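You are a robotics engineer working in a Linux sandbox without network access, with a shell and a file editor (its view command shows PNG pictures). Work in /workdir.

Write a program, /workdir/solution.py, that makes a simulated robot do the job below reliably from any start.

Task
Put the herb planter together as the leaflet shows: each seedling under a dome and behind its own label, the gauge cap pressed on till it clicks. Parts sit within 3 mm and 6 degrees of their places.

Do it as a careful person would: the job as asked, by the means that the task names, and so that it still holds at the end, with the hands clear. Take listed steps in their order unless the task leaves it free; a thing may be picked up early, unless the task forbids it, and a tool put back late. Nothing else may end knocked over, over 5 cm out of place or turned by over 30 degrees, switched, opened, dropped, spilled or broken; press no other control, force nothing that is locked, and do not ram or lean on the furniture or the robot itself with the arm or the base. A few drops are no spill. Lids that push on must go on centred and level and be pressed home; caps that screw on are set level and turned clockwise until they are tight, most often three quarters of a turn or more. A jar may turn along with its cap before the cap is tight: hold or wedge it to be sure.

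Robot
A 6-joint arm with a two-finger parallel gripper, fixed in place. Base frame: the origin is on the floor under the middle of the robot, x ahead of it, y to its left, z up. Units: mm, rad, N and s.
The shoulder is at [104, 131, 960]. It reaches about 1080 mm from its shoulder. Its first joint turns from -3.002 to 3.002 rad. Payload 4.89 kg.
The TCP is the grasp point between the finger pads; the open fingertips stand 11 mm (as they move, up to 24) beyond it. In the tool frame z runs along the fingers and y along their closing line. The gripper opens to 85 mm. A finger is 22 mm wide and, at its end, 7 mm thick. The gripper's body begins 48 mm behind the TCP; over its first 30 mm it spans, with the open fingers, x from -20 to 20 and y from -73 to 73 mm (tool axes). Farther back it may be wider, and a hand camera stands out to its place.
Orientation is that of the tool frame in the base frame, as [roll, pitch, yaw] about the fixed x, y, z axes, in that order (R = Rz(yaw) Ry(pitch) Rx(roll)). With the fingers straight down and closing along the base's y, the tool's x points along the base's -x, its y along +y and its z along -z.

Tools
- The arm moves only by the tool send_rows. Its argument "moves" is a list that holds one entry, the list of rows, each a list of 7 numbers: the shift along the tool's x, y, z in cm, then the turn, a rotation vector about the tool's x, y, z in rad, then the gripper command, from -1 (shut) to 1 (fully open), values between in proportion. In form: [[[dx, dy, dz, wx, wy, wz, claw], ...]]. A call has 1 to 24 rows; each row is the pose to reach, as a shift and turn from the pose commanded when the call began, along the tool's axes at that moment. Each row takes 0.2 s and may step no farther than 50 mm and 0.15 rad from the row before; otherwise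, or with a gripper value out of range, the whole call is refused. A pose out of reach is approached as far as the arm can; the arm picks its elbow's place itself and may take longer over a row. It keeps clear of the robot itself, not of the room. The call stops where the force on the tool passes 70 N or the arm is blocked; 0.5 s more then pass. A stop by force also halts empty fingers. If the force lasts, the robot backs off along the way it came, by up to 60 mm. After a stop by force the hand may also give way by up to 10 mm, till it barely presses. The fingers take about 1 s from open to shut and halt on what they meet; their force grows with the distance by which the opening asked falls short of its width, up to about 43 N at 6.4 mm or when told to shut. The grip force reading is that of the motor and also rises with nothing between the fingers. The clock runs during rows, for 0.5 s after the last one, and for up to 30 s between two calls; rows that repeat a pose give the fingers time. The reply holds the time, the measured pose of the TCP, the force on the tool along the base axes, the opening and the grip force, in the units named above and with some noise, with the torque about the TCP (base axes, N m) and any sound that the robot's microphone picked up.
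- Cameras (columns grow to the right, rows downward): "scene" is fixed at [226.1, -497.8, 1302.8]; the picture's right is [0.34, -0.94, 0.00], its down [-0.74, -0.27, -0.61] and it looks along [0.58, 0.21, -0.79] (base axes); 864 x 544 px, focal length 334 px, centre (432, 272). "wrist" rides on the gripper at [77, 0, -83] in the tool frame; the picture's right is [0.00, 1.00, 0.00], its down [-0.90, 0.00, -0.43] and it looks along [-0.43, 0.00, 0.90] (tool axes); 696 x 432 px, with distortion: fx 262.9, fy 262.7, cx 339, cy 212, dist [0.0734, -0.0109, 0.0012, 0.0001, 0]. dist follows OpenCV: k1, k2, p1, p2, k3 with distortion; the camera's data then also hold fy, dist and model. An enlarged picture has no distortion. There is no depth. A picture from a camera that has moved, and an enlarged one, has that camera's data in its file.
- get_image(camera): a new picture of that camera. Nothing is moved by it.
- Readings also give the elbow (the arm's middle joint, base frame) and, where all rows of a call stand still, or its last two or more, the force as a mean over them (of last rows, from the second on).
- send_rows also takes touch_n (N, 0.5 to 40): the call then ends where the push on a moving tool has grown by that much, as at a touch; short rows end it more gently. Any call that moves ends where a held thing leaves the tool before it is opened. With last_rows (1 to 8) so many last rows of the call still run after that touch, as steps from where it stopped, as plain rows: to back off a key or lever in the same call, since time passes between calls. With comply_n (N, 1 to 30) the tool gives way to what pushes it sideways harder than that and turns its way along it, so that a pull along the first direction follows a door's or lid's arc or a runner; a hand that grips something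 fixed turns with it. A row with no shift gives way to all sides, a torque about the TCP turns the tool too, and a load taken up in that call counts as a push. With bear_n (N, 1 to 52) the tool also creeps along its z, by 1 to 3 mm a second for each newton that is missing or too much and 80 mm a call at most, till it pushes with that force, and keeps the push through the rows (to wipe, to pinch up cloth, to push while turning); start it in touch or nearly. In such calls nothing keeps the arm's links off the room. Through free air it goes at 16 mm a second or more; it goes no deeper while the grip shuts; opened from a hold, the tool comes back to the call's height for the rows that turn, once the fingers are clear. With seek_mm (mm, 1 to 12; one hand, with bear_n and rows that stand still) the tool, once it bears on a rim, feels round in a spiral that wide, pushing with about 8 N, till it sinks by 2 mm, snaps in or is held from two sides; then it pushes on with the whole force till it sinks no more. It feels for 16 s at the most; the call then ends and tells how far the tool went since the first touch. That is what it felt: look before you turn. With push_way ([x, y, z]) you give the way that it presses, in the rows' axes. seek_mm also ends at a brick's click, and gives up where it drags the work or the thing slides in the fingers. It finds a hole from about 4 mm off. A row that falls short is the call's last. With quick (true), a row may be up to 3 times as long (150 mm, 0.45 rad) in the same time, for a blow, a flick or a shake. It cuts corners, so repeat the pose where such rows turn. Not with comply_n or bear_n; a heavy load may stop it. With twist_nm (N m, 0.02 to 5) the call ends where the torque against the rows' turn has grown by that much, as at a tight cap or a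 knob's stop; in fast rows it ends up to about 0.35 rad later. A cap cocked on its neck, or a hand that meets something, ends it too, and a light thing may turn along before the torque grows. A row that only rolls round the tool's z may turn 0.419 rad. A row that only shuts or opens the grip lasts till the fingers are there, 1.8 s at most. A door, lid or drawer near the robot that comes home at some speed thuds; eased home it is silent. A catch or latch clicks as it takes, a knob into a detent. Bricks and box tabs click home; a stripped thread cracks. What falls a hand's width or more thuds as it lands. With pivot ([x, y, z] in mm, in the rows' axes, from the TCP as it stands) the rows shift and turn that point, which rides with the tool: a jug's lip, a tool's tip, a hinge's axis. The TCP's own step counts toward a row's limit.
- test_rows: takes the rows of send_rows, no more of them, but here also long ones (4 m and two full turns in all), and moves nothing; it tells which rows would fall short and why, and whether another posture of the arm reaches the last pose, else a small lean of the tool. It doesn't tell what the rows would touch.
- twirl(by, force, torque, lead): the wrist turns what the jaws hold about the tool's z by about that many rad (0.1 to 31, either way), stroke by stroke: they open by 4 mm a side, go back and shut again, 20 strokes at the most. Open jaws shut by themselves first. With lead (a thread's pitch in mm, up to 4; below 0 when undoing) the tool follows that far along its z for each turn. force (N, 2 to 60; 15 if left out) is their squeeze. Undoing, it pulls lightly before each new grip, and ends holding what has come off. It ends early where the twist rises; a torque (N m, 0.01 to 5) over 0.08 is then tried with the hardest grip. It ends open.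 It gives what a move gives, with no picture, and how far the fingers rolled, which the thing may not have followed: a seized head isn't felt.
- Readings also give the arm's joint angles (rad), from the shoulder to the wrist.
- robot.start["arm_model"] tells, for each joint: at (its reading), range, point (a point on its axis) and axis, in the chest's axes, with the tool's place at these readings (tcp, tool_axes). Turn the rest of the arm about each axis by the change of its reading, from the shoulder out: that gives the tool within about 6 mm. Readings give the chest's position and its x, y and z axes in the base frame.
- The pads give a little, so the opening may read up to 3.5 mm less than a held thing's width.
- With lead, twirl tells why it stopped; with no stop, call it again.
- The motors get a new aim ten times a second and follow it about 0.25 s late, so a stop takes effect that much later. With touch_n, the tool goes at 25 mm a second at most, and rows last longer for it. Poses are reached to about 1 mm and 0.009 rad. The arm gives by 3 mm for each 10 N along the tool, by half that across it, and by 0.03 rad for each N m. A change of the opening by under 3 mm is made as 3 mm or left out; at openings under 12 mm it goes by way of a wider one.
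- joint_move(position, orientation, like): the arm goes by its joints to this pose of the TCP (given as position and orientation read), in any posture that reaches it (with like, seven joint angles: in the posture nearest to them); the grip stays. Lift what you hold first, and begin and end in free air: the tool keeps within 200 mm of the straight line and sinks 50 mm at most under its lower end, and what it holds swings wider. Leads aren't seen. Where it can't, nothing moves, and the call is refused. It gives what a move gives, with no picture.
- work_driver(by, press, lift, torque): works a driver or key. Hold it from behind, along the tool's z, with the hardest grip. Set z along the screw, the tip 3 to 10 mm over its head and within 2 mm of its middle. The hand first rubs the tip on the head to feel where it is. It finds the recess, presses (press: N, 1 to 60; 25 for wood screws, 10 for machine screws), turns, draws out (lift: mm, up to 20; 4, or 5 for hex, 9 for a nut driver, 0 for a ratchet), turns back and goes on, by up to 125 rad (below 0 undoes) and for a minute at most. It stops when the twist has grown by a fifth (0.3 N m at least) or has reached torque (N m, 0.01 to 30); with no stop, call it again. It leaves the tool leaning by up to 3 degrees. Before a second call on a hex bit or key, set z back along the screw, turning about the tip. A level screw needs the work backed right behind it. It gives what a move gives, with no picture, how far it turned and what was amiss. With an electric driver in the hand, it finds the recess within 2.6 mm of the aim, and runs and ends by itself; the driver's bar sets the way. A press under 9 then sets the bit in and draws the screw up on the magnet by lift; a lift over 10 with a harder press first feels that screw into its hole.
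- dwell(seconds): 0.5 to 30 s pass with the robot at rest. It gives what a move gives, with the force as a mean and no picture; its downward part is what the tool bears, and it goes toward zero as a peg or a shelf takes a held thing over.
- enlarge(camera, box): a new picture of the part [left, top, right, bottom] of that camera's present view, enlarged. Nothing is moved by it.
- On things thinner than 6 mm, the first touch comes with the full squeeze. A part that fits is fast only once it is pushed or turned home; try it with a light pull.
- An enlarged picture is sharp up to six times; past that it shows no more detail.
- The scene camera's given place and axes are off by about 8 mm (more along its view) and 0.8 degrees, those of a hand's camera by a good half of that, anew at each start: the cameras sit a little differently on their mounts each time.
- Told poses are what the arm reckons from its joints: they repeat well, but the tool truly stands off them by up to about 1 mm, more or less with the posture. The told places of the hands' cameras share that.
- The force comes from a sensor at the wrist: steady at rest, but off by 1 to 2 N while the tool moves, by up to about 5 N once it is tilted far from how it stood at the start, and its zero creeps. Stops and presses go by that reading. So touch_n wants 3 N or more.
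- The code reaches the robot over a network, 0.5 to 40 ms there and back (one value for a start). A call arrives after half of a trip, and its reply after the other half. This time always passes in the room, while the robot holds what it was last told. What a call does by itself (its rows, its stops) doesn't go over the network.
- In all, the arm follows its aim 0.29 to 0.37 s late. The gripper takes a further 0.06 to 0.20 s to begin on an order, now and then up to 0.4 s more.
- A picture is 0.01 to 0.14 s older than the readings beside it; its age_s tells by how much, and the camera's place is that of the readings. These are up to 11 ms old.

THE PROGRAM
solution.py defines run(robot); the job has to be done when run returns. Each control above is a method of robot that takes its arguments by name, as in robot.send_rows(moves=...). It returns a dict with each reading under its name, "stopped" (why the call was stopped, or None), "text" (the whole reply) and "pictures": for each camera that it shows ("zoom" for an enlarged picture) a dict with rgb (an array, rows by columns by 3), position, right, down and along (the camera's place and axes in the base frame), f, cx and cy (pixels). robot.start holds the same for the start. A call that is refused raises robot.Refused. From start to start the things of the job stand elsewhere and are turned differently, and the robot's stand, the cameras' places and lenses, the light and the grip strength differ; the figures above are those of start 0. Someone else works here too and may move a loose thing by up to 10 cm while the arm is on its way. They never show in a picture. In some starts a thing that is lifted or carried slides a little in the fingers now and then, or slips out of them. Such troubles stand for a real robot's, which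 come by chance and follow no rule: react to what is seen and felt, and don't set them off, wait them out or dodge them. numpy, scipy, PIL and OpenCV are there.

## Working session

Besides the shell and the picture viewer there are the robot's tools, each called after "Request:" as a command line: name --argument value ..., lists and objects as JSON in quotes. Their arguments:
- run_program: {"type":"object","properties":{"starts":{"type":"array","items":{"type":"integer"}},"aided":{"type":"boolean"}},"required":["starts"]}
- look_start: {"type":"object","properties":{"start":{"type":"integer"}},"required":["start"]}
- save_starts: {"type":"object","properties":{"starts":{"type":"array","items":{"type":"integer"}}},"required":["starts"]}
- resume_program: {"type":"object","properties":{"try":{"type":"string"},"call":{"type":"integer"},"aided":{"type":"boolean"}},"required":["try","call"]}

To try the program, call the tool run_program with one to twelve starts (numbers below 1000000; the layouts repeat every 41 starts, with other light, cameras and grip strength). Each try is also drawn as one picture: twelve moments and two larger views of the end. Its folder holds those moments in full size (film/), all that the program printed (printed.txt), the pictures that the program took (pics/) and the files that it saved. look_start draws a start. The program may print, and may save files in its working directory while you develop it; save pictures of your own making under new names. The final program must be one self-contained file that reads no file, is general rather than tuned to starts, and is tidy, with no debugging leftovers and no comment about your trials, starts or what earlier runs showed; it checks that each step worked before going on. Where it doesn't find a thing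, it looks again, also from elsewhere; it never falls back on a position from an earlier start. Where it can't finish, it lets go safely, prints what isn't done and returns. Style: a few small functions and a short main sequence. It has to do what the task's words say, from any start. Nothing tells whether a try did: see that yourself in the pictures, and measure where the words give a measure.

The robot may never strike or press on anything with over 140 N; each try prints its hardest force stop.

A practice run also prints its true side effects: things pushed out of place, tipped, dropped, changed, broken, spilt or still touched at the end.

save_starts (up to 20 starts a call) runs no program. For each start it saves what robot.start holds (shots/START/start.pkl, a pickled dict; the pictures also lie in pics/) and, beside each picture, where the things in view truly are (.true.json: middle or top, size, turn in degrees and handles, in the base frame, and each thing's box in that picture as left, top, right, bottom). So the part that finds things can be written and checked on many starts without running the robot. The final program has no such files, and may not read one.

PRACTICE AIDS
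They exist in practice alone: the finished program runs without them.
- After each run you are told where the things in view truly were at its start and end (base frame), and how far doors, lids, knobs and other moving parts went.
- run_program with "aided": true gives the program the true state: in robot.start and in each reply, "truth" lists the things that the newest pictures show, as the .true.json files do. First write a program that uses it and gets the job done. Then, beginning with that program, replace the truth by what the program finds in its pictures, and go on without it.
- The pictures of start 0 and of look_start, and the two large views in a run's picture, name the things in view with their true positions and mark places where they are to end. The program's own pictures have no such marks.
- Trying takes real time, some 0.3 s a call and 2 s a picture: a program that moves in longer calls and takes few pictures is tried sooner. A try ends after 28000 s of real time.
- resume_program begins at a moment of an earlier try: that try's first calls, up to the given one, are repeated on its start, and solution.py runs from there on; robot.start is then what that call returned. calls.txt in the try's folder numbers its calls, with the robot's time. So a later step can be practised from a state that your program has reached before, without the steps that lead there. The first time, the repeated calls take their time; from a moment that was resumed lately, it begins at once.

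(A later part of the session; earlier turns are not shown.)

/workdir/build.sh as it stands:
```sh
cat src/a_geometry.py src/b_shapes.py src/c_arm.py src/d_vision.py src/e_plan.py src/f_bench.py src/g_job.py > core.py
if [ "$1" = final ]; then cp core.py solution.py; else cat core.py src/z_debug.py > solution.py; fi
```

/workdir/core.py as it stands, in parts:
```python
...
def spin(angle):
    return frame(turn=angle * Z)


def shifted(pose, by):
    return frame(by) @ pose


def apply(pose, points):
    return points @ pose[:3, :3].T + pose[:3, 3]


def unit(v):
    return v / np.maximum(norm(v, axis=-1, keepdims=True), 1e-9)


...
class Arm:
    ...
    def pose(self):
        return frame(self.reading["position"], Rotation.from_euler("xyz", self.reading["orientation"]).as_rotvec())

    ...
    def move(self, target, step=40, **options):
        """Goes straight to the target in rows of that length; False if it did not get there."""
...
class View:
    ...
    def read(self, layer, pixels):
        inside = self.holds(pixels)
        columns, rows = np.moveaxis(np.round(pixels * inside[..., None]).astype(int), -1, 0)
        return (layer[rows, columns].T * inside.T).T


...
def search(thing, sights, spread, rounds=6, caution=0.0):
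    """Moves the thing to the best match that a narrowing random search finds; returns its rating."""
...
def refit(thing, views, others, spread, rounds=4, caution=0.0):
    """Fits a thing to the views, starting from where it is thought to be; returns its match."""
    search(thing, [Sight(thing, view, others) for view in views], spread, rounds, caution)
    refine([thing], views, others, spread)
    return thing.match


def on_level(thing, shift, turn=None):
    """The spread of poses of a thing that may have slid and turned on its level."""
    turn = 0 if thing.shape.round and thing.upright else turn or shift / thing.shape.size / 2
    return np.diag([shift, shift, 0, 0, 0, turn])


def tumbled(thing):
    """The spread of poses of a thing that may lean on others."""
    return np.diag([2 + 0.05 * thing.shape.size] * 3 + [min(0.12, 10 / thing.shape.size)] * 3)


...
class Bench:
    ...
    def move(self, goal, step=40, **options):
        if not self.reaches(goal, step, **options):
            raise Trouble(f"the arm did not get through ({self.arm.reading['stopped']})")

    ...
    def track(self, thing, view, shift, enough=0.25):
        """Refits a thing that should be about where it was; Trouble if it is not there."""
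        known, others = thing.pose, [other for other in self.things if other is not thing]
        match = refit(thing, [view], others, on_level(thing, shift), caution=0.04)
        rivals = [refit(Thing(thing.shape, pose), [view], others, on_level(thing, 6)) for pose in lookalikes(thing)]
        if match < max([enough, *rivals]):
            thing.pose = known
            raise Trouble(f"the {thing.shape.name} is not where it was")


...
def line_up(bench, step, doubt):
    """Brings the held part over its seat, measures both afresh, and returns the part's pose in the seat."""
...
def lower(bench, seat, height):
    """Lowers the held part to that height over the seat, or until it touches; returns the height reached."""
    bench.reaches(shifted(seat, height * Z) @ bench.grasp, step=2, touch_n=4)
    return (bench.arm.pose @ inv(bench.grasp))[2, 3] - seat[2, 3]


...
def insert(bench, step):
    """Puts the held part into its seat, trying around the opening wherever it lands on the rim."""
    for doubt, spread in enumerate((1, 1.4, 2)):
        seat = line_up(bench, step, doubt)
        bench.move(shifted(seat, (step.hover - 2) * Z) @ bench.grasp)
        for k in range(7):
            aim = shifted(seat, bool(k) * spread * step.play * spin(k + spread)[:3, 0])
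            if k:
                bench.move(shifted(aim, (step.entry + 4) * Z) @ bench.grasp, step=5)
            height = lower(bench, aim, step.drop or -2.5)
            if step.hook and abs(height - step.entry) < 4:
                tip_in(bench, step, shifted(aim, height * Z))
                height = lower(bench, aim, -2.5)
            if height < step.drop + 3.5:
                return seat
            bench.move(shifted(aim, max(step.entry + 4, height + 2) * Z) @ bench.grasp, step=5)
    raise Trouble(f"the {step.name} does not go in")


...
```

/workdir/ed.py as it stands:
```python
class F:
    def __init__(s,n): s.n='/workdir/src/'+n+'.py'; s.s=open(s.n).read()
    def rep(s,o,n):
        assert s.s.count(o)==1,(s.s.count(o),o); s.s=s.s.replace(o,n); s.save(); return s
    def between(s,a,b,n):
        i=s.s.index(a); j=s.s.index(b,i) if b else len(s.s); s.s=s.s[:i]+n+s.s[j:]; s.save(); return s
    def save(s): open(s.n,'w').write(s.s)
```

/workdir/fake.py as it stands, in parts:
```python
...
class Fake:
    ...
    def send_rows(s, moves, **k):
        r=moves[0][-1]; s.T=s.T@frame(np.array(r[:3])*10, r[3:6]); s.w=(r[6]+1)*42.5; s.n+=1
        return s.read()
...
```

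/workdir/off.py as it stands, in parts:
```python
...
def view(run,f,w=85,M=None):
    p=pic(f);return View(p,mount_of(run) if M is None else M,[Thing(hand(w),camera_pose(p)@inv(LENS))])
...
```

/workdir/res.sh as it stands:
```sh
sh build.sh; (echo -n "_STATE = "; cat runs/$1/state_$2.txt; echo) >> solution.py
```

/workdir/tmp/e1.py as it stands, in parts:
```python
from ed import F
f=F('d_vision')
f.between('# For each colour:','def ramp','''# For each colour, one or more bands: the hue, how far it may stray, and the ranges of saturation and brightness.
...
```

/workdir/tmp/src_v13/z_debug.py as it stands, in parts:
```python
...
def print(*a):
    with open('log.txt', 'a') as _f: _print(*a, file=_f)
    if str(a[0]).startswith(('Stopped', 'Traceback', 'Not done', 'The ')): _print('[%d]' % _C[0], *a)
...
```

```bash
cd /workdir && sed -n 107,152p runs/075_start230/log.txt | cut -c1-220; echo ------; sed -n 75,110p runs/075_start233/log.txt | cut -c1-220;  sed -n 129,229p runs/075_start233/log.txt | grep -v "^  >" | cut -c1-220
```

```text
PLACE gauge cap call 230 t 406.0
   track gauge cap [ 392.1 -413.6  753. ]  moved [0.1 0.  0. ] m0.55 #46  ERR [0.1 0.9] 19.0 tilt 94
   track gauge cap [ 392.1 -413.3  753. ]  moved [-0.   0.3  0. ] m0.51 #47  ERR [0.2 1.2] 19.0 tilt 94
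   tilt -60 roll 0.68 w 20.4 f 32.6
  INSERT call 239
   hold foot(tool)  [ 0.5  0.  -0.5] turn [ 0.1  0.9 -0.2] m0.63 w 20.4 #48  ERR [0.2 0. ] -0.3 tilt 1
   track gauge tube [ 527.3 -440.4  746. ]  moved [-2.2  1.   0. ] m0.57 #49  ERR [-2.6  1.6] 0.0 tilt 0
      [245] stop: row 11: touch as was asked; the commande [ 510.1 -428.7  882.9] [5.5, 0.1, -0.1] 20.4
   TROUBLE the arm did not get through (None)
Stopped short, as the arm did not get through (None).
      [249] stop: row 13: touch as was asked; the commande [ 510.8 -427.7  882.8] [5.8, 0.8, -0.9] 20.4
   strays gauge cap call 276 66s [ 513. -426.  861.]/0.40 [ 447. -479.  747.]/0.00 [ 504. -541.  740.]/0.00 [ 515. -409.  789.]/0.27 [ 486. -433.  847.]/0.07 [ 520. -404.  755.]/0.00
   examine gauge cap [ 513.5 -426.   861.1] m0.40 -> [ 514.6 -428.4  862.7] tilt 48 m0.69 #50 33s ERR [-0.4  0.6] 11.8 tilt 48
survey 133s mount [-4.2  4.1 -7.7] [-2.2 -0.7 -0.7] wb [ 98.8  99.7 101.5]
  > basil label [ 365.1 -631.5  774. ] 30.7  0.51
  > dome [ 272.5 -466.4  777. ] 0.0  0.50
  > purple basil label [ 494.3 -554.8  774. ] 30.8  0.50
  > dome [ 410.9 -485.9  777. ] 0.0  0.55
  > dome [ 328.7 -550.8  777. ] 0.0  0.54
  > chive label [ 430.  -592.9  774. ] -149.7  0.43
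  > gauge cap [ 514.6 -428.4  862.7] 129.3 lying 0.69
  > trough [ 596.1 -355.8  774.6] -135.1  0.77
PLACE gauge cap call 284 t 515.2
   examine gauge cap [ 514.6 -428.4  862.7] m0.69 -> [ 514.5 -428.3  863.1] tilt 48 m0.69 #51 20s ERR [-0.5  0.7] 12.3 tilt 48
   track gauge cap [ 527.6 -441.9  845.3]  moved [-0.6  0.8  0. ] m0.48 #52  ERR [-1.1  1.5] 12.3 tilt 48
   track gauge cap [ 527.7 -442.5  845.3]  moved [ 0.1 -0.7  0. ] m0.45 #53  ERR [-1.   0.8] 12.3 tilt 48
   tilt -5 roll -0.28 w 20.4 f 32.7
  INSERT call 301
   hold foot(tool)  [-0.1  0.2  1.8] turn [-0.1 -0.1  0.1] m0.59 w 20.4 #54  ERR [-1.   0.1] -0.1 tilt 0
   track gauge tube [ 529.1 -441.8  746. ]  moved [ 1.7 -1.4  0. ] m0.67 #55  ERR [-0.8  0.3] 0.0 tilt 0
      [307] stop: row 18: touch as was asked; the commande [ 527.3 -441.4  880. ] [0.0, -0.1, 0.4] 20.4
      [310] stop: row 5: touch as was asked; the commanded [ 526.6 -440.8  874. ] [0.1, 0.3, 0.5] 20.4
   in at [-0.4  0.1  0.5] seat [ 529.1 -441.8  827. ] [0.1, 0.3, 0.5]
   track gauge cap [ 528.9 -441.7  827. ]  moved [-0.1  0.1  0. ] m0.39 #56  ERR [-0.1  0.3] -0.0 tilt 3
   GAUGE [-0.2 -2.4  0.1] tilt 3.2 m0.61 ERR [-0.3  1.3] 0.2 tilt 3 | tube ERR [-0.8  1.4] 0.0 tilt 3 call 321
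  STRAIGHTEN gauge cap [-1.6  1.9  0.1] tilt 3.2 ERR [-0.3  1.3] 0.2 tilt 3 call 321
   GAUGE [-0.7 -1.8 -0. ] tilt 2.5 m0.61 ERR [-0.7  1.1] -0.0 tilt 3 | tube ERR [-1.   1.3] 0.0 tilt 3 call 341
  STRAIGHTEN gauge cap [-0.7  1.8 -0. ] tilt 2.5 ERR [-0.7  1.1] -0.0 tilt 3 call 341
   GAUGE [-0.6 -1.9  0.1] tilt 2.2 m0.60 ERR [-0.7  1.1] 0.1 tilt 3 | tube ERR [-0.9  1.2] 0.0 tilt 3 call 361
  STRAIGHTEN gauge cap [-0.9  1.8  0.1] tilt 2.2 ERR [-0.7  1.1] 0.1 tilt 3 call 361
   GAUGE [-0.8 -1.5  0.1] tilt 2.4 m0.61 ERR [-0.3  1.1] 0.2 tilt 2 | tube ERR [-0.9  1.3] 0.0 tilt 2 call 381
      [385] stop: row 13: touch as was asked; the commande [ 529.6 -440.3  905.4] [0.5, 0.8, 0.3] 0.0
      [390] heard: snap
   GAUGE [-0.1 -0.2 -1.2] tilt 1.0 m0.59 ERR [-0.7  0.5] -0.2 tilt 1 | tube ERR [-0.7  1.2] 0.0 tilt 1 call 399
PRESS ok True call 399
PLACE left dome call 399 t 722.0
------
PLACE chive seedling call 167 t 299.2
   track chive seedling [951.5 -80.3 745. ]  moved [-0.1 -0.3  0. ] m0.51 #31  ERR [-1.6  1.8] 0.0 tilt 0
   track chive seedling [951.3 -80.2 745. ]  moved [-0.1  0.   0. ] m0.45 #32  ERR [-1.8  1.8] 0.0 tilt 0
      [180] stop: row 5: the held thing left the tool; the [949.4 -80.1 861.3] [0.2, -0.3, 0.1] 30.0
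   tilt -5 roll -0.06 w 30.0 f 0.1
  INSERT call 181
   hold foot(tool) soil 0.19 [0. 0. 0.] turn [0. 0. 0.] m0.45 w 30.0 #33 FAIL ERR [-49.5 -49.3] 60.5 tilt 0
   TROUBLE the chive seedling is not seen in the fingers
Stopped short, as the chive seedling is not seen in the fingers.
      [191] stop: row 20: touch as was asked; the commande [948.7 -79.6 826.4] [0.5, -0.1, -0.2] 30.0
   strays chive seedling call 220 47s [951. -79. 791.]/0.55 [ 660. -416.  849.]/0.07 [ 657. -415.  773.]/0.00 [932. -80. 811.]/0.14 [ 623. -471.  730.]/0.00 [961. -64. 783.]/0.09
   examine chive seedling [951.3 -79.4 791.1] m0.55 -> [951.4 -79.7 791.5] tilt 1 m0.58 #34 36s ERR [-1.6  1.3] -0.5 tilt 0
survey 121s mount [-3.8  5.6  6.7] [-0.2  2.1  0.8] wb [ 98.1  99.9 102.1]
  > gauge tube [ 564.2 -584.1  794. ] 0.0  0.76
  > gauge float [ 505.5 -638.1  802.6] 0.0  0.57
  > dome [ 352.1 -456.3  777. ] 0.0  0.49
  > dome [ 513.7 -456.8  777. ] 0.0  0.53
  > basil label [ 442.  -619.5  774. ] -137.5  0.43
  > dome [ 460.  -509.7  777. ] 0.0  0.55
  > purple basil label [ 553.4 -517.5  774. ] 41.9  0.36
  > chive label [ 497.3 -568.7  774. ] 42.6  0.46
  > gauge cap [ 435.3 -424.   751.7] 80.7 lying 0.39
  > chive seedling [951.4 -79.7 791.5] -7.8  0.58
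  > trough [ 702.  -319.7  774.6] -134.7  0.84
PLACE chive seedling call 228 t 417.8
   examine chive seedling [951.4 -79.7 791.5] m0.58 -> [951.5 -79.8 791.7] tilt 1 m0.58 #35 15s ERR [-1.5  1.2] -0.3 tilt 0
   track chive seedling [951.8 -80.4 744.7]  moved [0.1 0.1 0. ] m0.54 #36  ERR [-1.4  1.3] -0.3 tilt 0
   track chive seedling [951.4 -80.4 744.7]  moved [-0.4 -0.   0. ] m0.47 #37  ERR [-1.8  1.3] -0.3 tilt 0
   tilt 0 roll -0.03 w 30.4 f 0.7
  INSERT call 249
   hold foot(tool) soil 0.97 [0. 0. 0.] turn [ 0. -0. -0.] m0.47 w 30.4 #38  ERR [-1.   1.3] -0.0 tilt 1
   track pot [ 686.3 -358.4  757. ]  moved [ 0.8 -0.2  0. ] m0.80 #39  ERR [-0.5  1.7] -0.0 tilt 0
   in at [ 0.1 -0.2 11.1] seat [ 686.3 -358.4  761. ] [0.7, -0.6, -0.7]
   track chive seedling [ 681.1 -357.   761. ]  moved [-5.2  1.4  0. ] m0.71 #40  ERR [-0.9  2.1] -0.0 tilt 0
PLACE gauge tube call 259 t 474.3
   examine gauge tube [ 564.2 -584.1  794. ] m0.76 -> [ 564.  -584.1  793.4] tilt 0 m0.80 #41 17s ERR [0.  1.9] -0.6 tilt 0
PLACE gauge cap call 314 t 571.8
   examine gauge cap [ 435.3 -424.   751.7] m0.39 -> [ 435.8 -423.7  751.9] tilt 94 m0.53 #53 20s ERR [-0.2  1.3] 20.6 tilt 94
   track gauge cap [ 440.3 -397.1  753.6]  moved [0.2 0.4 0. ] m0.50 #54  ERR [-0.   1.7] 20.6 tilt 94
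   track gauge cap [ 440.5 -397.3  753.6]  moved [ 0.2 -0.2  0. ] m0.53 #55  ERR [0.2 1.5] 20.6 tilt 94
   tilt -70 roll 0.53 w 20.8 f 32.0
  INSERT call 331
   hold foot(tool)  [ 0.2  0.4 -0.2] turn [-0.2  0.1  0. ] m0.56 w 20.8 #56  ERR [-0.1  0.9] -0.6 tilt 0
   track gauge tube [ 634.6 -401.1  746. ]  moved [-0.8  3.6  0. ] m0.44 #57  ERR [-1.3  4.9] 0.0 tilt 0
      [337] stop: row 11: touch as was asked; the commande [ 621.8 -383.   886.2] [1.5, -1.4, 1.2] 20.8
      [340] stop: row 5: touch as was asked; the commanded [ 620.7 -382.2  872.9] [1.7, -1.9, 0.4] 20.8
      [343] stop: row 3: touch as was asked; the commanded [ 620.  -379.8  871.4] [2.7, -3.4, 2.1] 20.8
      [346] stop: row 5: touch as was asked; the commanded [ 620.1 -382.5  871.6] [2.4, -1.7, 0.4] 20.8
      [349] stop: row 3: touch as was asked; the commanded [ 619.6 -381.1  871.5] [2.3, -2.5, 0.2] 20.8
      [352] stop: row 5: touch as was asked; the commanded [ 620.7 -384.4  872. ] [1.9, -1.7, 0.0] 20.8
      [355] stop: row 4: touch as was asked; the commanded [ 619.3 -381.1  871.6] [1.7, -2.4, 2.3] 20.8
      [358] stop: row 5: touch as was asked; the commanded [ 621.5 -383.6  871.7] [2.0, -1.6, -0.3] 20.8
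      [361] stop: row 4: touch as was asked; the commanded [ 620.7 -382.6  871. ] [2.6, -1.6, 1.0] 20.8
      [364] stop: row 5: touch as was asked; the commanded [ 622.8 -383.3  871.8] [2.4, -1.7, -0.3] 20.8
      [367] stop: row 4: touch as was asked; the commanded [ 621.7 -381.7  871.2] [2.2, -1.9, 0.8] 20.8
      [370] stop: row 6: touch as was asked; the commanded [ 622.7 -382.   871.7] [2.1, -1.2, 0.2] 20.8
      [373] stop: row 4: touch as was asked; the commanded [ 621.5 -381.3  871.3] [1.2, -2.5, 1.4] 20.8
   hold foot(tool)  [0.2 0.2 0.1] turn [-0.1 -0.1  0.1] m0.35 w 20.8 #58  ERR [-0.6  3.1] 0.8 tilt 18
   track gauge tube [ 635.2 -401.4  746. ]  moved [ 0.6 -0.3  0. ] m0.32 #59  ERR [-0.7  5.6] 0.0 tilt 0
      [380] stop: row 7: touch as was asked; the commanded [ 625.7 -381.8  894.6] [1.9, -0.8, 1.5] 20.8
   TROUBLE the arm did not get through (None)
Stopped short, as the arm did not get through (None).
      [384] stop: row 12: touch as was asked; the commande [ 624.6 -380.7  888.3] [2.4, -2.1, 0.1] 20.4
   strays gauge cap call 411 38s [ 621. -371.  827.]/0.32 [ 632. -395.  823.]/0.32 [ 604. -368.  849.]/0.05 [ 647. -338.  763.]/0.00 [ 613. -356.  846.]/0.06 [ 661. -330.  743.]/0.00
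   examine gauge cap [ 620.9 -371.3  827.2] m0.32 -> [ 620.6 -371.5  827.3] tilt 128 m0.52 #60 23s ERR [-0.4  1.5] 44.9 tilt 129
survey 88s mount [-3.8  5.6  6.7] [-0.2  2.1  0.8] wb [ 98.1  99.9 102.1]
PLACE gauge cap call 419 t 777.5
   examine gauge cap [ 620.6 -371.5  827.3] m0.52 -> [ 620.5 -371.6  827.4] tilt 128 m0.54 #61 15s ERR [-0.5  1.4] 44.9 tilt 129
   track gauge cap [ 629.  -391.9  843.9]  moved [ 0.5 -0.9  0. ] m0.50 #62  ERR [0.1 0.5] 44.9 tilt 129
   track gauge cap [ 629.1 -392.2  843.9]  moved [ 0.1 -0.3  0. ] m0.46 #63  ERR [0.1 0.1] 44.9 tilt 129
   tilt 55 roll 0.20 w 20.4 f 32.0
  INSERT call 436
   hold foot(tool)  [-1.7  0.5  0.9] turn [-0.1 -0.5  0.2] m0.64 w 20.4 #64  ERR [-0.4  0.8] -1.5 tilt 0
   track gauge tube [ 635.2 -401.4  746. ]  moved [0. 0. 0.] m0.16 #65 FAIL ERR [-1.7  5.6] 0.0 tilt 0
      [443] stop: row 12: touch as was asked; the commande [ 640.6 -382.3  891.4] [1.1, -1.7, 0.3] 20.4
   TROUBLE the arm did not get through (None)
Stopped short, as the arm did not get through (None).
      [447] stop: row 10: touch as was asked; the commande [ 640.5 -381.5  899.3] [1.5, -1.4, -0.4] 20.4
   strays gauge cap call 474 36s [ 638. -402.  826.]/0.40 [ 645. -378.  870.]/0.38 [ 671. -395.  829.]/0.13 [ 652. -412.  810.]/0.10 [ 643. -459.  806.]/0.07 [ 658. -391.  822.]/0.14
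   examine gauge cap [ 637.8 -401.7  826.5] m0.40 -> [ 640.9 -400.9  825.8] tilt 174 m0.38 #66 26s ERR [ -2.1 -14.9] 18.3 tilt 46
   examine gauge cap [ 645.4 -377.7  870.2] m0.38 -> [ 641.9 -384.1  863. ] tilt 46 m0.66 #67 17s ERR [-1.1  1.9] 10.5 tilt 46
survey 110s mount [-3.8  5.6  6.7] [-0.2  2.1  0.8] wb [ 98.1  99.9 102.1]
PLACE gauge cap call 490 t 926.9
   examine gauge cap [ 641.9 -384.1  863. ] m0.66 -> [ 641.9 -384.4  862.4] tilt 46 m0.64 #68 17s ERR [-1.1  1.6] 9.8 tilt 46
   track gauge cap [ 638.7 -403.4  843.8]  moved [ 0.2 -0.2  0. ] m0.59 #69  ERR [-0.7  1.4] 9.8 tilt 46
   track gauge cap [ 638.7 -403.3  843.8]  moved [-0.1  0.1  0. ] m0.61 #70  ERR [-0.8  1.5] 9.8 tilt 46
   tilt 5 roll -1.03 w 20.8 f 27.6
  INSERT call 507
   hold foot(tool)  [ 1.6 -0.7  1.3] turn [0.1 1.7 0.1] m0.59 w 20.8 #71  ERR [-0.3  0.7] -2.0 tilt 1
   track gauge tube [ 635.9 -403.7  746. ]  moved [ 0.7 -2.3  0. ] m0.45 #72  ERR [-0.9  3.2] 0.0 tilt 0
      [513] stop: row 12: touch as was asked; the commande [ 636.4 -406.5  892.7] [-0.5, -0.9, 1.2] 20.8
   TROUBLE the arm did not get through (None)
Stopped short, as the arm did not get through (None).
      [517] stop: row 14: touch as was asked; the commande [ 635.  -405.7  892.8] [0.0, -0.7, 1.0] 20.8
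   strays gauge cap call 544 22s [ 636. -404.  816.]/0.40 [ 640. -424.  855.]/0.56 [ 655. -421.  765.]/0.00 [ 652. -426.  789.]/0.26 [ 652. -386.  863.]/0.23 [ 671. -418.  742.]/0.00
   examine gauge cap [ 639.9 -423.5  855.2] m0.56 -> [ 635.2 -414.6  855.2] tilt 19 m0.61 #73 25s ERR [-0.8  1.4] 6.1 tilt 19
survey 71s mount [-3.8  5.6  6.7] [-0.2  2.1  0.8] wb [ 98.1  99.9 102.1]
PLACE gauge cap call 552 t 1055.2
   examine gauge cap [ 635.2 -414.6  855.2] m0.61 -> [ 635.4 -414.4  854.4] tilt 19 m0.62 #74 17s ERR [-0.6  1.6] 5.2 tilt 19
   track gauge cap [ 636.5 -405.7  829.2]  moved [0.4 0.1 0. ] m0.60 #75  ERR [-0.1  1.7] 5.2 tilt 19
   track gauge cap [ 636.5 -405.6  829.2]  moved [0.  0.1 0. ] m0.57 #76  ERR [-0.1  1.8] 5.2 tilt 19
   tilt 0 roll 0.61 w 20.8 f 31.4
  INSERT call 569
   hold foot(tool)  [-0.3  0.7  0.2] turn [-0.1  0.5 -0.1] m0.54 w 20.8 #77  ERR [-0.   1.7] -1.0 tilt 0
   track gauge tube [ 636.1 -405.2  746. ]  moved [ 0.1 -1.5  0. ] m0.72 #78  ERR [-0.8  1.8] 0.0 tilt 0
   in at [ 0.6 -0.3 -0.8] seat [ 636.1 -405.2  827. ] [0.3, -0.8, 3.2]
   track gauge cap [ 636.3 -405.1  827. ]  moved [0.2 0.1 0. ] m0.66 #79  ERR [-0.7  1.9] -0.0 tilt 0
   GAUGE [-0.3  0.9  0.1] tilt 0.4 m0.57 ERR [-0.3  1.7] 0.1 tilt 0 | tube ERR [-1.2  2.1] 0.0 tilt 0 call 587
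      [591] stop: row 14: touch as was asked; the commande [ 637.3 -405.4  905.1] [0.1, -0.6, 1.4] 0.0
      [598] heard: snap
   GAUGE [-0.2  0.8 -1.2] tilt 0.1 m0.56 ERR [-0.1  1.6] -0.2 tilt 0 | tube ERR [-1.  2.] 0.0 tilt 0 call 607
PRESS ok True call 607
PLACE left dome call 607 t 1148.0
```

```bash
cd /workdir && sed -n 238,254p runs/075_start230/calls.txt; sed -n 376,388p runs/075_start233/calls.txt; sed -n 440,450p runs/075_start233/calls.txt; python sheet.py tmp/s.png 3 0.6 runs/075_start230/d048* runs/075_start230/d049* runs/075_start230/d055* runs/075_start233/d057* runs/075_start233/d059* runs/075_start233/d065*; grep -n "^CAP\|^TUBE\|^FLOAT" -A8 src/b_shapes.py | head -70
```

```text
238 424.1 s send_rows
239 425.7 s send_rows
240 427.5 s send_rows
241 431.7 s send_rows
242 432.8 s send_rows
243 432.8 s enlarge
244 434.1 s send_rows
245 436.8 s send_rows
246 437.9 s send_rows
247 439.3 s send_rows
248 440.8 s send_rows
249 443.9 s send_rows
250 445.0 s send_rows
251 447.5 s send_rows
252 448.5 s send_rows
253 451.2 s send_rows
254 451.2 s enlarge
376 694.1 s send_rows
377 695.2 s send_rows
378 695.2 s enlarge
379 696.6 s send_rows
380 698.5 s send_rows
381 699.5 s send_rows
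382 701.2 s send_rows
383 702.7 s send_rows
384 705.7 s send_rows
385 706.8 s send_rows
386 709.1 s send_rows
387 710.2 s send_rows
388 713.1 s send_rows
440 826.4 s send_rows
441 826.4 s enlarge
442 827.7 s send_rows
443 830.6 s send_rows
444 831.7 s send_rows
445 833.1 s send_rows
446 834.6 s send_rows
447 837.1 s send_rows
448 838.4 s send_rows
449 840.7 s send_rows
450 841.8 s send_rows
252:TUBE = Shape("gauge tube", "blue", [Cone(0, 7, 4, 10, "blue"), Cone(4, 10, 88, 10, "blue", 6.5)],
253-             [ring(88, 10), ring(88, 8), ring(0, 7)],
254-             [standing(10)],
255-             [Grip((0, 0, 64), 24, 19.5, 40)] + [Grip((0, 0, z), 24, 19.5, 29, cost=SPARE) for z in (4, 34, 64)],
256-             GAUGE_SOCKET, falls=[lying(0, 10, 88, 10)])
257:FLOAT = Shape("gauge float", "red", [Cone(0, 5.5, 30, 5.5), Cone(30, 2, 90.7, 2), Cone(90.7, 5.5, 105.2, 5.5, "red")],
258-              [ring(105.2, 5.5), ring(90.7, 5.5), ring(30, 5.5)],
259-              [standing(10)],
260-              [Grip((0, 0, 89), 17, 10.8, 32, deepest=3.5)]
261-              + [Grip((0, 0, z), 22, width, width + 9, deepest=3.5, cost=SPARE)
262-                 for z, width in ((0, 10.8), (49, 3.8), (88, 10.8))],
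263-              GAUGE_SOCKET, falls=[lying(0, 5.5, 105, 5.5)])
264:CAP = Shape("gauge cap", "blue",
265-            [Cone(0, 13, 10.7, 13, "blue"), Cone(10.7, 10.5, 49.7, 10.5, "clear"),
266-             Cone(49.7, 10.5, 53.3, 10.1, "blue", outlined=False)],
267-            [ring(0, 13), ring(10.7, 13), ring(49.7, 10.5), ring(53.3, 10.1)],
268-            [standing(), lying(0, 13, 54, 10.5)],
269-            [Grip((0, 0, 20), 34, 20.7, 42), Grip((0, 0, 14), 40, 20.7, 30, cost=SPARE)],
270-            falls=[standing(53.3) @ FLIP])
271-DOME = Shape("dome", "white",
272-             [Cone(0, 23.65, 55.6, 23.65, "clear"), Cone(55.6, 23.65, 64.6, 7.3, "clear", outlined=False),
```

View /workdir/tmp/s.png

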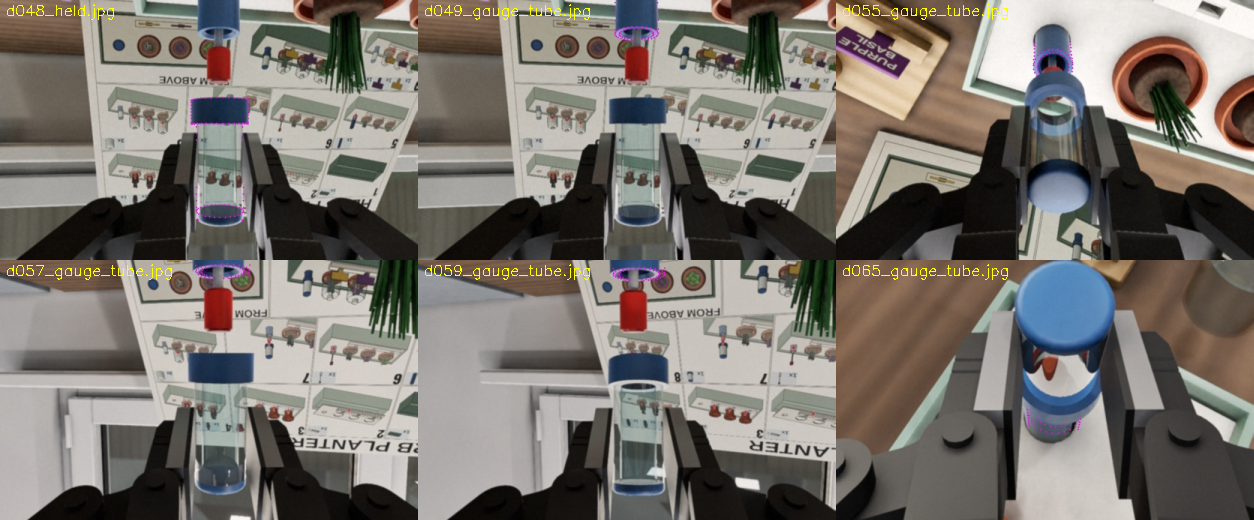

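```bash
cd /workdir && cat > solution.py <<'EOF'
def run(robot):
    print(robot.start["text"])
    r = robot.send_rows(moves=[[[0,0,0,0,0,0,-1]]*2])
    print(r["text"])
EOF
```

```text
(no output)
```

Request:
resume_program --try "075_start230" --call 245 --aided true

```text
start 230: the program ran to its end; ended at 438 s after 1 calls; force stops 0; side effects: planter cap is still touched; picture: runs/076_start230/film.png
truly, at the start (base frame, mm): planter deck middle [483.0, -256.0, 750.0], turned -139.0 degrees; planter pot middle [837.0, -19.0, 769.0], turned -77.0 degrees; basil seedling middle [882.0, -151.0, 791.0], turned -131.0 degrees; basil label middle [366.0, -632.0, 774.0], turned -149.0 degrees; seedling dome middle [411.0, -487.0, 777.0], turned -140.0 degrees; planter pot middle [794.0, -100.0, 769.0], turned 30.0 degrees; purple basil seedling middle [835.0, -205.0, 791.0], turned -131.0 degrees; purple basil label middle [495.0, -555.0, 774.0], turned -149.0 degrees; seedling dome middle [273.0, -467.0, 777.0], turned -113.0 degrees; planter pot middle [654.0, -134.0, 769.0], turned 20.0 degrees; chive seedling middle [930.0, -97.0, 794.0], turned -131.0 degrees; chive label middle [430.0, -594.0, 774.0], turned -149.0 degrees; seedling dome middle [329.0, -552.0, 777.0], turned -99.0 degrees; gauge tube middle [493.0, -621.0, 794.0], turned -149.0 degrees; gauge float middle [425.0, -662.0, 803.0], turned -149.0 degrees; gauge cap middle [375.0, -435.0, 752.0], turned 151.0 degrees
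truly, at the end (base frame, mm): planter deck middle [596.0, -356.0, 808.0], turned -135.0 degrees; planter pot middle [578.0, -395.0, 786.0], turned -143.0 degrees; basil seedling middle [679.0, -293.0, 807.0], turned -167.0 degrees; basil label middle [366.0, -632.0, 774.0], turned -149.0 degrees; seedling dome middle [411.0, -487.0, 777.0], turned -140.0 degrees; planter pot middle [629.0, -342.0, 786.0], turned -34.0 degrees; purple basil seedling middle [630.0, -342.0, 807.0], turned -152.0 degrees; purple basil label middle [495.0, -555.0, 774.0], turned -149.0 degrees; seedling dome middle [273.0, -467.0, 777.0], turned -113.0 degrees; planter pot middle [679.0, -293.0, 786.0], turned 46.0 degrees; chive seedling middle [578.0, -395.0, 810.0], turned -159.0 degrees; chive label middle [430.0, -594.0, 774.0], turned -149.0 degrees; seedling dome middle [329.0, -552.0, 777.0], turned -99.0 degrees; gauge tube middle [530.0, -442.0, 790.0], turned -124.0 degrees; gauge float middle [531.0, -443.0, 804.0], turned -134.0 degrees; gauge cap middle [527.0, -440.0, 876.0], turned 160.0 degrees
time_s: 436.8
position: [510.1, -428.7, 883.1]
orientation: [3.128, 1.063, 2.511]
ft_force: [5.5, 0.1, -0.1]
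torque: [-0.18, 0.22, -0.35]
gripper_width: 20.4
finger_force: 32.7
joint angles: [-1.168, 0.642, 0.0, 2.288, 3.924, 1.093, -0.284]
elbow: [166.8, -232.0, 1300.0]
joints allow a turn about the tool's z of: [3.316, -2.618]
chest position: [0.1, 0.0, 960.0]
chest axes: [[1.0, 0.0, 0.0], [0.0, 1.0, 0.0], [0.0, 0.0, 1.0]]
stopped in row 11: the force on the tool changed by as much as was asked; the commanded pose now lies on the row's line, as far along as the tool got
time_s: 437.9
position: [510.1, -428.6, 883.1]
orientation: [3.128, 1.063, 2.511]
ft_force: [5.6, -0.1, -0.1]
mean force: [5.56, -0.02, 0.02]
torque: [-0.17, 0.22, -0.35]
gripper_width: 20.4
finger_force: 33.1
joint angles: [-1.168, 0.642, 0.0, 2.288, 3.924, 1.093, -0.284]
elbow: [166.8, -232.0, 1300.0]
joints allow a turn about the tool's z of: [3.316, -2.618]
chest position: [0.1, 0.0, 960.0]
chest axes: [[1.0, 0.0, 0.0], [0.0, 1.0, 0.0], [0.0, 0.0, 1.0]]
```

Request:
resume_program --try "075_start230" --call 246 --aided true

```text
start 230: the program ran to its end; ended at 439 s after 1 calls; force stops 0; side effects: planter cap is still touched; picture: runs/077_start230/film.png
truly, at the start (base frame, mm): planter deck middle [483.0, -256.0, 750.0], turned -139.0 degrees; planter pot middle [837.0, -19.0, 769.0], turned -77.0 degrees; basil seedling middle [882.0, -151.0, 791.0], turned -131.0 degrees; basil label middle [366.0, -632.0, 774.0], turned -149.0 degrees; seedling dome middle [411.0, -487.0, 777.0], turned -140.0 degrees; planter pot middle [794.0, -100.0, 769.0], turned 30.0 degrees; purple basil seedling middle [835.0, -205.0, 791.0], turned -131.0 degrees; purple basil label middle [495.0, -555.0, 774.0], turned -149.0 degrees; seedling dome middle [273.0, -467.0,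 777.0], turned -113.0 degrees; planter pot middle [654.0, -134.0, 769.0], turned 20.0 degrees; chive seedling middle [930.0, -97.0, 794.0], turned -131.0 degrees; chive label middle [430.0, -594.0, 774.0], turned -149.0 degrees; seedling dome middle [329.0, -552.0, 777.0], turned -99.0 degrees; gauge tube middle [493.0, -621.0, 794.0], turned -149.0 degrees; gauge float middle [425.0, -662.0, 803.0], turned -149.0 degrees; gauge cap middle [375.0, -435.0, 752.0], turned 151.0 degrees
truly, at the end (base frame, mm): planter deck middle [596.0, -356.0, 808.0], turned -135.0 degrees; planter pot middle [578.0, -395.0, 786.0], turned -143.0 degrees; basil seedling middle [679.0, -293.0, 807.0], turned -167.0 degrees; basil label middle [366.0, -632.0, 774.0], turned -149.0 degrees; seedling dome middle [411.0, -487.0, 777.0], turned -140.0 degrees; planter pot middle [629.0, -342.0, 786.0], turned -34.0 degrees; purple basil seedling middle [630.0, -342.0, 807.0], turned -152.0 degrees; purple basil label middle [495.0, -555.0, 774.0], turned -149.0 degrees; seedling dome middle [273.0, -467.0, 777.0], turned -113.0 degrees; planter pot middle [679.0, -293.0, 786.0], turned 46.0 degrees; chive seedling middle [578.0, -395.0, 810.0], turned -159.0 degrees; chive label middle [430.0, -594.0, 774.0], turned -149.0 degrees; seedling dome middle [329.0, -552.0, 777.0], turned -99.0 degrees; gauge tube middle [530.0, -442.0, 790.0], turned -124.0 degrees; gauge float middle [531.0, -443.0, 804.0], turned -134.0 degrees; gauge cap middle [528.0, -441.0, 877.0], turned 160.0 degrees
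time_s: 437.9
position: [510.6, -429.0, 884.5]
orientation: [-3.138, 1.063, 2.536]
ft_force: [5.5, 0.2, -1.6]
torque: [-0.15, 0.27, -0.37]
gripper_width: 20.4
finger_force: 32.7
joint angles: [-1.168, 0.639, 0.0, 2.286, 3.915, 1.089, -0.297]
elbow: [165.8, -230.0, 1301.0]
joints allow a turn about the tool's z of: [3.316, -2.618]
chest position: [0.1, 0.0, 960.0]
chest axes: [[1.0, 0.0, 0.0], [0.0, 1.0, 0.0], [0.0, 0.0, 1.0]]
time_s: 438.9
position: [510.7, -429.0, 884.6]
orientation: [-3.138, 1.063, 2.536]
ft_force: [5.8, 0.1, -1.8]
mean force: [5.64, 0.14, -1.67]
torque: [-0.15, 0.27, -0.38]
gripper_width: 20.4
finger_force: 33.1
joint angles: [-1.168, 0.637, 0.0, 2.286, 3.915, 1.089, -0.297]
elbow: [165.8, -230.0, 1301.0]
joints allow a turn about the tool's z of: [3.316, -2.618]
chest position: [0.1, 0.0, 960.0]
chest axes: [[1.0, 0.0, 0.0], [0.0, 1.0, 0.0], [0.0, 0.0, 1.0]]
```

```bash
cd /workdir && cat > tmp/capstat.py <<'EOF'
import glob,re
for d in sorted(glob.glob('runs/069_*')+glob.glob('runs/073_*')+glob.glob('runs/075_*')):
    L=open(d+'/log.txt').read().split('\n')
    on=False; out=[]
    for l in L:
        if l.startswith('PLACE'): 
            on='gauge cap' in l
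            if on: out.append('|')
        if not on: continue
        if l.startswith('   tilt'): out.append(l.split(' roll')[0].strip())
        if 'track gauge tube' in l: out.append(re.search(r'moved \[[^\]]*\] m[\d.]+',l).group(0)+' '+l.split('ERR')[-1].split(']')[0]+']')
        m=re.search(r'stop: row (\d+)',l)
        if m: out.append('r'+m.group(1))
        if 'in at' in l: out.append('IN'); on=False
        if 'TROUBLE' in l: out.append('TROUBLE'); on=False
    print(d[5:], re.sub(' +',' ',' '.join(out))[:230])
EOF
python tmp/capstat.py
```

```text
069_start134 | tilt 0 moved [0.2 0.4 0. ] m0.58 [-0.7 0.7] r20 IN
069_start136 
069_start139 | tilt 75 moved [0.2 0.5 0. ] m0.75 [-0.4 1.5] r18 r5 IN
069_start140 | tilt 0 moved [ 0.4 -0.1 0. ] m0.69 [1. 0.2] r20 IN
069_start141 | tilt -30 moved [0.2 0.8 0. ] m0.72 [-0.2 -0.3] r20 IN
069_start145 | tilt -30 moved [-0.4 -0.6 0. ] m0.68 [-1.3 -0. ] r19 r4 IN
069_start146 | tilt 0 moved [-0.2 0.2 0. ] m0.65 [-0.2 -0.7] r18 r4 IN
069_start147 | tilt 0 moved [0. 0.1 0. ] m0.70 [0.7 1. ] r20 IN
069_start148 | tilt -60 moved [-0.8 1.9 0. ] m0.51 [-0.3 2.9] r11 r4 r3 r5 r3 r4 r3 r5 r3 r4 r4 r5 r3 moved [ 0. -0.3 0. ] m0.64 [-0.3 2.5] r18 r5 IN
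069_start150 | tilt 60 moved [ 0.3 -0.4 0. ] m0.69 [-0.4 -0.5] r20 IN
069_start152 | tilt 0 moved [-0.1 0. 0. ] m0.67 [-0.1 -1.4] r20 IN
069_start153 | tilt 0 moved [-0. 0. 0.] m0.67 [-0.5 1.3] r19 r4 IN
073_start136 | tilt 65 moved [-0.5 0.1 0. ] m0.67 [ 0.4 -0.2] r19 r4 IN
073_start147 | tilt 0 moved [ 0.4 -0.4 0. ] m0.70 [0.8 0.1] r20 IN
073_start167 | tilt 0 moved [ 0.1 -0.1 0. ] m0.69 [-0.7 0.2] r20 IN
073_start169 | tilt 0 moved [ 1. -0.4 0. ] m0.64 [ 1.9 -1.9] r18 r5 IN
073_start172 | tilt 0 moved [ 0.2 -0.2 0. ] m0.66 [ 0.1 -0.1] r18 r5 IN
073_start173 | tilt -30 moved [1. 0.8 0. ] m0.53 [1.4 1.2] r18 r4 IN
073_start179 | tilt -30 moved [ 0.1 -0.2 0. ] m0.68 [-0.9 -1.1] r20 IN
073_start183 | tilt 0 moved [ 0.4 -0.4 0. ] m0.71 [0.3 0.8] r19 r4 IN
073_start184 | tilt -30 moved [-0.9 -0.1 0. ] m0.60 [-1.5 0.9] r20 IN
073_start187 | tilt 0 moved [ 0.5 -0.3 0. ] m0.69 [ 0.1 -0.3] r20 IN
073_start193 
073_start4 | tilt 0 moved [-0.2 -0.1 0. ] m0.70 [0.6 1.8] r19 r4 IN
075_start172 | tilt 0 moved [-0.3 -0.1 0. ] m0.62 [-0.1 -0.5] r19 r4 IN
075_start183 | tilt 0 moved [ 1. -1.1 0. ] m0.67 [0.3 1.9] r19 r4 IN
075_start206 | tilt 0 moved [-0.4 -0. 0. ] m0.68 [ 0. -0.6] r20 IN
075_start208 | tilt 0 moved [0.5 0.2 0. ] m0.62 [ 1.1 -0.4] r20 IN
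075_start211 | tilt -60 moved [-1.2 -0.3 0. ] m0.71 [-1.1 0.7] r18 r4 IN
075_start214 | tilt -30 moved [-0.4 1. 0. ] m0.68 [-0.5 1.2] r18 r5 IN
075_start217 | tilt 0 moved [-0. -0.3 0. ] m0.72 [0.4 0.2] r19 r4 IN
075_start220 | tilt -30 moved [ 0.4 -0.2 0. ] m0.71 [ 1.6 -1.1] r18 r5 IN
075_start225 | tilt -30 moved [-0.8 -0.2 0. ] m0.60 [-1.3 0.7] r19 r4 IN
075_start227 | tilt -30 moved [-0.8 0. 0. ] m0.67 [-0.8 1.2] r19 r4 IN
075_start230 | tilt -60 moved [-2.2 1. 0. ] m0.57 [-2.6 1.6] r11 TROUBLE | tilt -5 moved [ 1.7 -1.4 0. ] m0.67 [-0.8 0.3] r18 r5 IN
075_start233 | tilt -70 moved [-0.8 3.6 0. ] m0.44 [-1.3 4.9] r11 r5 r3 r5 r3 r5 r4 r5 r4 r5 r4 r6 r4 moved [ 0.6 -0.3 0. ] m0.32 [-0.7 5.6] r7 TROUBLE | tilt 55 moved [0. 0. 0.] m0.16 [-1.7 5.6] r12 TROUBLE | tilt 5 moved [ 0.7 -2.3 0. ] m0.4
```

```bash
cd /workdir && cat > tmp/e2.py <<'EOF'
from ed import F
f=F('d_vision')
f.rep('''def tumbled(thing):''','''def measurable(thing, view):
    """Narrows a spread of poses along a line of sight that is too flat to tell how far off the thing is."""
    points = apply(thing.pose, thing.shape.hull)
    sight = unit(points[points[:, 2].argmax()] - view.pose[:3, 3])
    level = np.pad(unit(sight * (1, 1, 0)), (0, 3))
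    return np.eye(6) - max(0, 1 - 4 * abs(sight[2]) ** 3) * np.outer(level, level)


def tumbled(thing):''')
f=F('f_bench')
f.rep('''match = refit(thing, [view], others, on_level(thing, shift), caution=0.04)''','''match = refit(thing, [view], others, on_level(thing, shift) @ measurable(thing, view), caution=0.04)''')
f=F('g_job')
f.between('''        seat = line_up(bench, step, doubt)''','''            height = lower(bench, aim, step.drop or''','''        seat, clear = line_up(bench, step, doubt), step.hover - 2
        for k in range(7):
            aim = shifted(seat, bool(k) * spread * step.play * spin(k + spread)[:3, 0])
            bench.move(shifted(aim, clear * Z) @ bench.grasp, step=5)
''')
f.rep('''            bench.move(shifted(aim, max(step.entry + 4, height + 2) * Z) @ bench.grasp, step=5)
''','''            clear = max(step.entry + 4, height + 2)
            bench.move(shifted(aim, clear * Z) @ bench.grasp, step=5)
''')
EOF
python tmp/e2.py && sh res.sh 075_start233 314 && awk 'length>120' core.py; grep -n "def insert" -A20 core.py
```

```text
1352:def insert(bench, step):
1353-    """Puts the held part into its seat, trying around the opening wherever it lands on the rim."""
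1354-    for doubt, spread in enumerate((1, 1.4, 2)):
1355-        seat, clear = line_up(bench, step, doubt), step.hover - 2
1356-        for k in range(7):
1357-            aim = shifted(seat, bool(k) * spread * step.play * spin(k + spread)[:3, 0])
1358-            bench.move(shifted(aim, clear * Z) @ bench.grasp, step=5)
1359-            height = lower(bench, aim, step.drop or -2.5)
1360-            if step.hook and abs(height - step.entry) < 4:
1361-                tip_in(bench, step, shifted(aim, height * Z))
1362-                height = lower(bench, aim, -2.5)
1363-            if height < step.drop + 3.5:
1364-                return seat
1365-            clear = max(step.entry + 4, height + 2)
1366-            bench.move(shifted(aim, clear * Z) @ bench.grasp, step=5)
1367-    raise Trouble(f"the {step.name} does not go in")
1368-
1369-
1370-def let_go(bench, pose):
1371-    """Opens the fingers, leaving the held part at that pose, and lifts them clear of it."""
1372-    part, grip = bench.held, bench.grip
```

Request:
resume_program --try "075_start233" --call 314 --aided true

```text
start 233: the program ran to its end; ended at 1066 s after 284 calls; force stops 0; side effects: none; picture: runs/078_start233/film.png
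truly, at the start (base frame, mm): planter deck middle [580.0, -228.0, 750.0], turned -142.0 degrees; planter pot middle [751.0, -61.0, 769.0], turned 92.0 degrees; basil seedling middle [895.0, -125.0, 791.0], turned -143.0 degrees; basil label middle [441.0, -622.0, 774.0], turned -138.0 degrees; seedling dome middle [514.0, -459.0, 777.0], turned -132.0 degrees; planter pot middle [1060.0, -334.0, 769.0], turned -126.0 degrees; purple basil seedling middle [837.0, -168.0, 791.0], turned -143.0 degrees; purple basil label middle [552.0, -521.0, 774.0], turned -138.0 degrees; seedling dome middle [460.0, -512.0, 777.0], turned -150.0 degrees; planter pot middle [832.0, -376.0, 769.0], turned -44.0 degrees; chive seedling middle [953.0, -82.0, 794.0], turned -143.0 degrees; chive label middle [497.0, -571.0, 774.0], turned -138.0 degrees; seedling dome middle [352.0, -458.0, 777.0], turned -169.0 degrees; gauge tube middle [564.0, -586.0, 794.0], turned -138.0 degrees; gauge float middle [505.0, -640.0, 803.0], turned -138.0 degrees; gauge cap middle [436.0, -425.0, 752.0], turned 177.0 degrees
truly, at the end (base frame, mm): planter deck middle [703.0, -322.0, 808.0], turned -135.0 degrees; planter pot middle [736.0, -309.0, 786.0], turned 108.0 degrees; basil seedling middle [788.0, -257.0, 807.0], turned -146.0 degrees; basil label middle [751.0, -222.0, 828.0], turned -136.0 degrees; seedling dome middle [786.0, -257.0, 844.0], turned -103.0 degrees; planter pot middle [684.0, -359.0, 786.0], turned -121.0 degrees; purple basil seedling middle [737.0, -308.0, 807.0], turned -154.0 degrees; purple basil label middle [699.0, -273.0, 828.0], turned -135.0 degrees; seedling dome middle [736.0, -309.0, 844.0], turned -126.0 degrees; planter pot middle [787.0, -257.0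, 786.0], turned -9.0 degrees; chive seedling middle [683.0, -360.0, 810.0], turned 153.0 degrees; chive label middle [649.0, -323.0, 828.0], turned -135.0 degrees; seedling dome middle [684.0, -360.0, 844.0], turned -141.0 degrees; gauge tube middle [637.0, -410.0, 790.0], turned -161.0 degrees; gauge float middle [637.0, -409.0, 804.0], turned -121.0 degrees; gauge cap middle [636.0, -409.0, 853.0], turned 158.0 degrees
[598] The planter is put together.
```

```bash
cd /workdir && head -24 runs/078_start233/log.txt | cut -c1-200; sh res.sh 075_start230 230
```

```text
PLACE gauge cap call 314 t 571.8
   examine gauge cap [ 435.3 -424.   751.7] m0.39 -> [ 435.6 -423.7  751.9] tilt 94 m0.53 #1 13s ERR [-0.4  1.3] 20.6 tilt 94
   track gauge cap [ 440.3 -397.3  753.6]  moved [0.4 0.1 0. ] m0.50 #2  ERR [0.1 1.4] 20.6 tilt 94
   track gauge cap [ 440.6 -397.5  753.6]  moved [ 0.3 -0.2  0. ] m0.50 #3  ERR [0.3 1.3] 20.6 tilt 94
   tilt -70 roll 0.56 w 20.8 f 31.8
  INSERT call 331
   hold foot(tool)  [ 0.3  0.2 -0.2] turn [-0.   0.1  0.1] m0.54 w 20.8 #4  ERR [ 0.6 -0.1] -1.1 tilt 0
   track gauge tube [ 635.4 -404.6  746. ]  moved [0. 0. 0.] m0.17 #5 FAIL ERR [-0.5  1.3] 0.0 tilt 0
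      [337] stop: row 19: touch as was asked; the commande [ 622.6 -386.6  871.2] [2.0, -1.9, -0.6] 20.8
      [340] stop: row 4: touch as was asked; the commanded [ 622.6 -386.9  865.7] [2.6, -1.6, -0.1] 20.8
   in at [-0.  -0.1  0. ] seat [ 635.4 -404.6  827. ] [2.6, -1.6, -0.1]
   track gauge cap [ 634.9 -405.   827. ]  moved [-0.4 -0.4  0. ] m0.29 #6  ERR [ 0.9 -1. ] 1.0 tilt 5
   GAUGE [-1.7 -4.8  0.5] tilt 5.2 m0.59 ERR [-0.2  1.3] 1.6 tilt 5 | tube ERR [-2.1  1.7] 0.0 tilt 5 call 351
  STRAIGHTEN gauge cap [-2.2  4.5  0.5] tilt 5.2 ERR [-0.2  1.3] 1.6 tilt 5 call 351
   GAUGE [ 0.  -2.8 -0.1] tilt 3.5 m0.58 ERR [0.3 0.7] -0.0 tilt 4 | tube ERR [-0.8  2.7] 0.0 tilt 4 call 371
  STRAIGHTEN gauge cap [-2.   1.9 -0.1] tilt 3.5 ERR [0.3 0.7] -0.0 tilt 4 call 371
   GAUGE [-0.5 -1.7  0.1] tilt 2.4 m0.58 ERR [-0.8  1.3] 0.1 tilt 3 | tube ERR [-0.9  2.7] 0.0 tilt 3 call 391
  STRAIGHTEN gauge cap [-0.9  1.6  0.1] tilt 2.4 ERR [-0.8  1.3] 0.1 tilt 3 call 391
   GAUGE [-0.3 -1.4  0.1] tilt 2.3 m0.58 ERR [-0.6  0.9] 0.1 tilt 2 | tube ERR [-0.9  2.6] 0.0 tilt 2 call 411
      [415] stop: row 13: touch as was asked; the commande [ 635.5 -405.2  905.3] [0.2, -0.9, 1.9] 0.0
      [422] heard: snap
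   GAUGE [ 0.5  0.1 -1.2] tilt 0.8 m0.59 ERR [0.1 1.4] -0.2 tilt 1 | tube ERR [-0.8  2.8] 0.0 tilt 1 call 431
PRESS ok True call 431
PLACE left dome call 431 t 777.0
```

Request:
resume_program --try "075_start230" --call 230 --aided true

```text
start 230: the program ran to its end; ended at 774 s after 229 calls; force stops 0; side effects: none; picture: runs/079_start230/film.png
truly, at the start (base frame, mm): planter deck middle [483.0, -256.0, 750.0], turned -139.0 degrees; planter pot middle [837.0, -19.0, 769.0], turned -77.0 degrees; basil seedling middle [882.0, -151.0, 791.0], turned -131.0 degrees; basil label middle [366.0, -632.0, 774.0], turned -149.0 degrees; seedling dome middle [411.0, -487.0, 777.0], turned -140.0 degrees; planter pot middle [794.0, -100.0, 769.0], turned 30.0 degrees; purple basil seedling middle [835.0, -205.0, 791.0], turned -131.0 degrees; purple basil label middle [495.0, -555.0, 774.0], turned -149.0 degrees; seedling dome middle [273.0, -467.0, 777.0], turned -113.0 degrees; planter pot middle [654.0, -134.0, 769.0], turned 20.0 degrees; chive seedling middle [930.0, -97.0, 794.0], turned -131.0 degrees; chive label middle [430.0, -594.0, 774.0], turned -149.0 degrees; seedling dome middle [329.0, -552.0, 777.0], turned -99.0 degrees; gauge tube middle [493.0, -621.0, 794.0], turned -149.0 degrees; gauge float middle [425.0, -662.0, 803.0], turned -149.0 degrees; gauge cap middle [375.0, -435.0, 752.0], turned 151.0 degrees
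truly, at the end (base frame, mm): planter deck middle [597.0, -357.0, 808.0], turned -135.0 degrees; planter pot middle [579.0, -395.0, 786.0], turned -142.0 degrees; basil seedling middle [679.0, -293.0, 807.0], turned -167.0 degrees; basil label middle [643.0, -257.0, 828.0], turned -135.0 degrees; seedling dome middle [678.0, -293.0, 844.0], turned -105.0 degrees; planter pot middle [629.0, -342.0, 786.0], turned -34.0 degrees; purple basil seedling middle [630.0, -343.0, 807.0], turned -152.0 degrees; purple basil label middle [593.0, -308.0, 828.0], turned -135.0 degrees; seedling dome middle [578.0, -395.0, 844.0], turned -78.0 degrees; planter pot middle [679.0, -293.0, 786.0], turned 47.0 degrees; chive seedling middle [579.0, -396.0, 810.0], turned -159.0 degrees; chive label middle [543.0, -359.0, 828.0], turned -135.0 degrees; seedling dome middle [630.0, -343.0, 844.0], turned -65.0 degrees; gauge tube middle [531.0, -444.0, 790.0], turned -129.0 degrees; gauge float middle [530.0, -444.0, 804.0], turned -138.0 degrees; gauge cap middle [530.0, -443.0, 853.0], turned 154.0 degrees
[459] The planter is put together.
```

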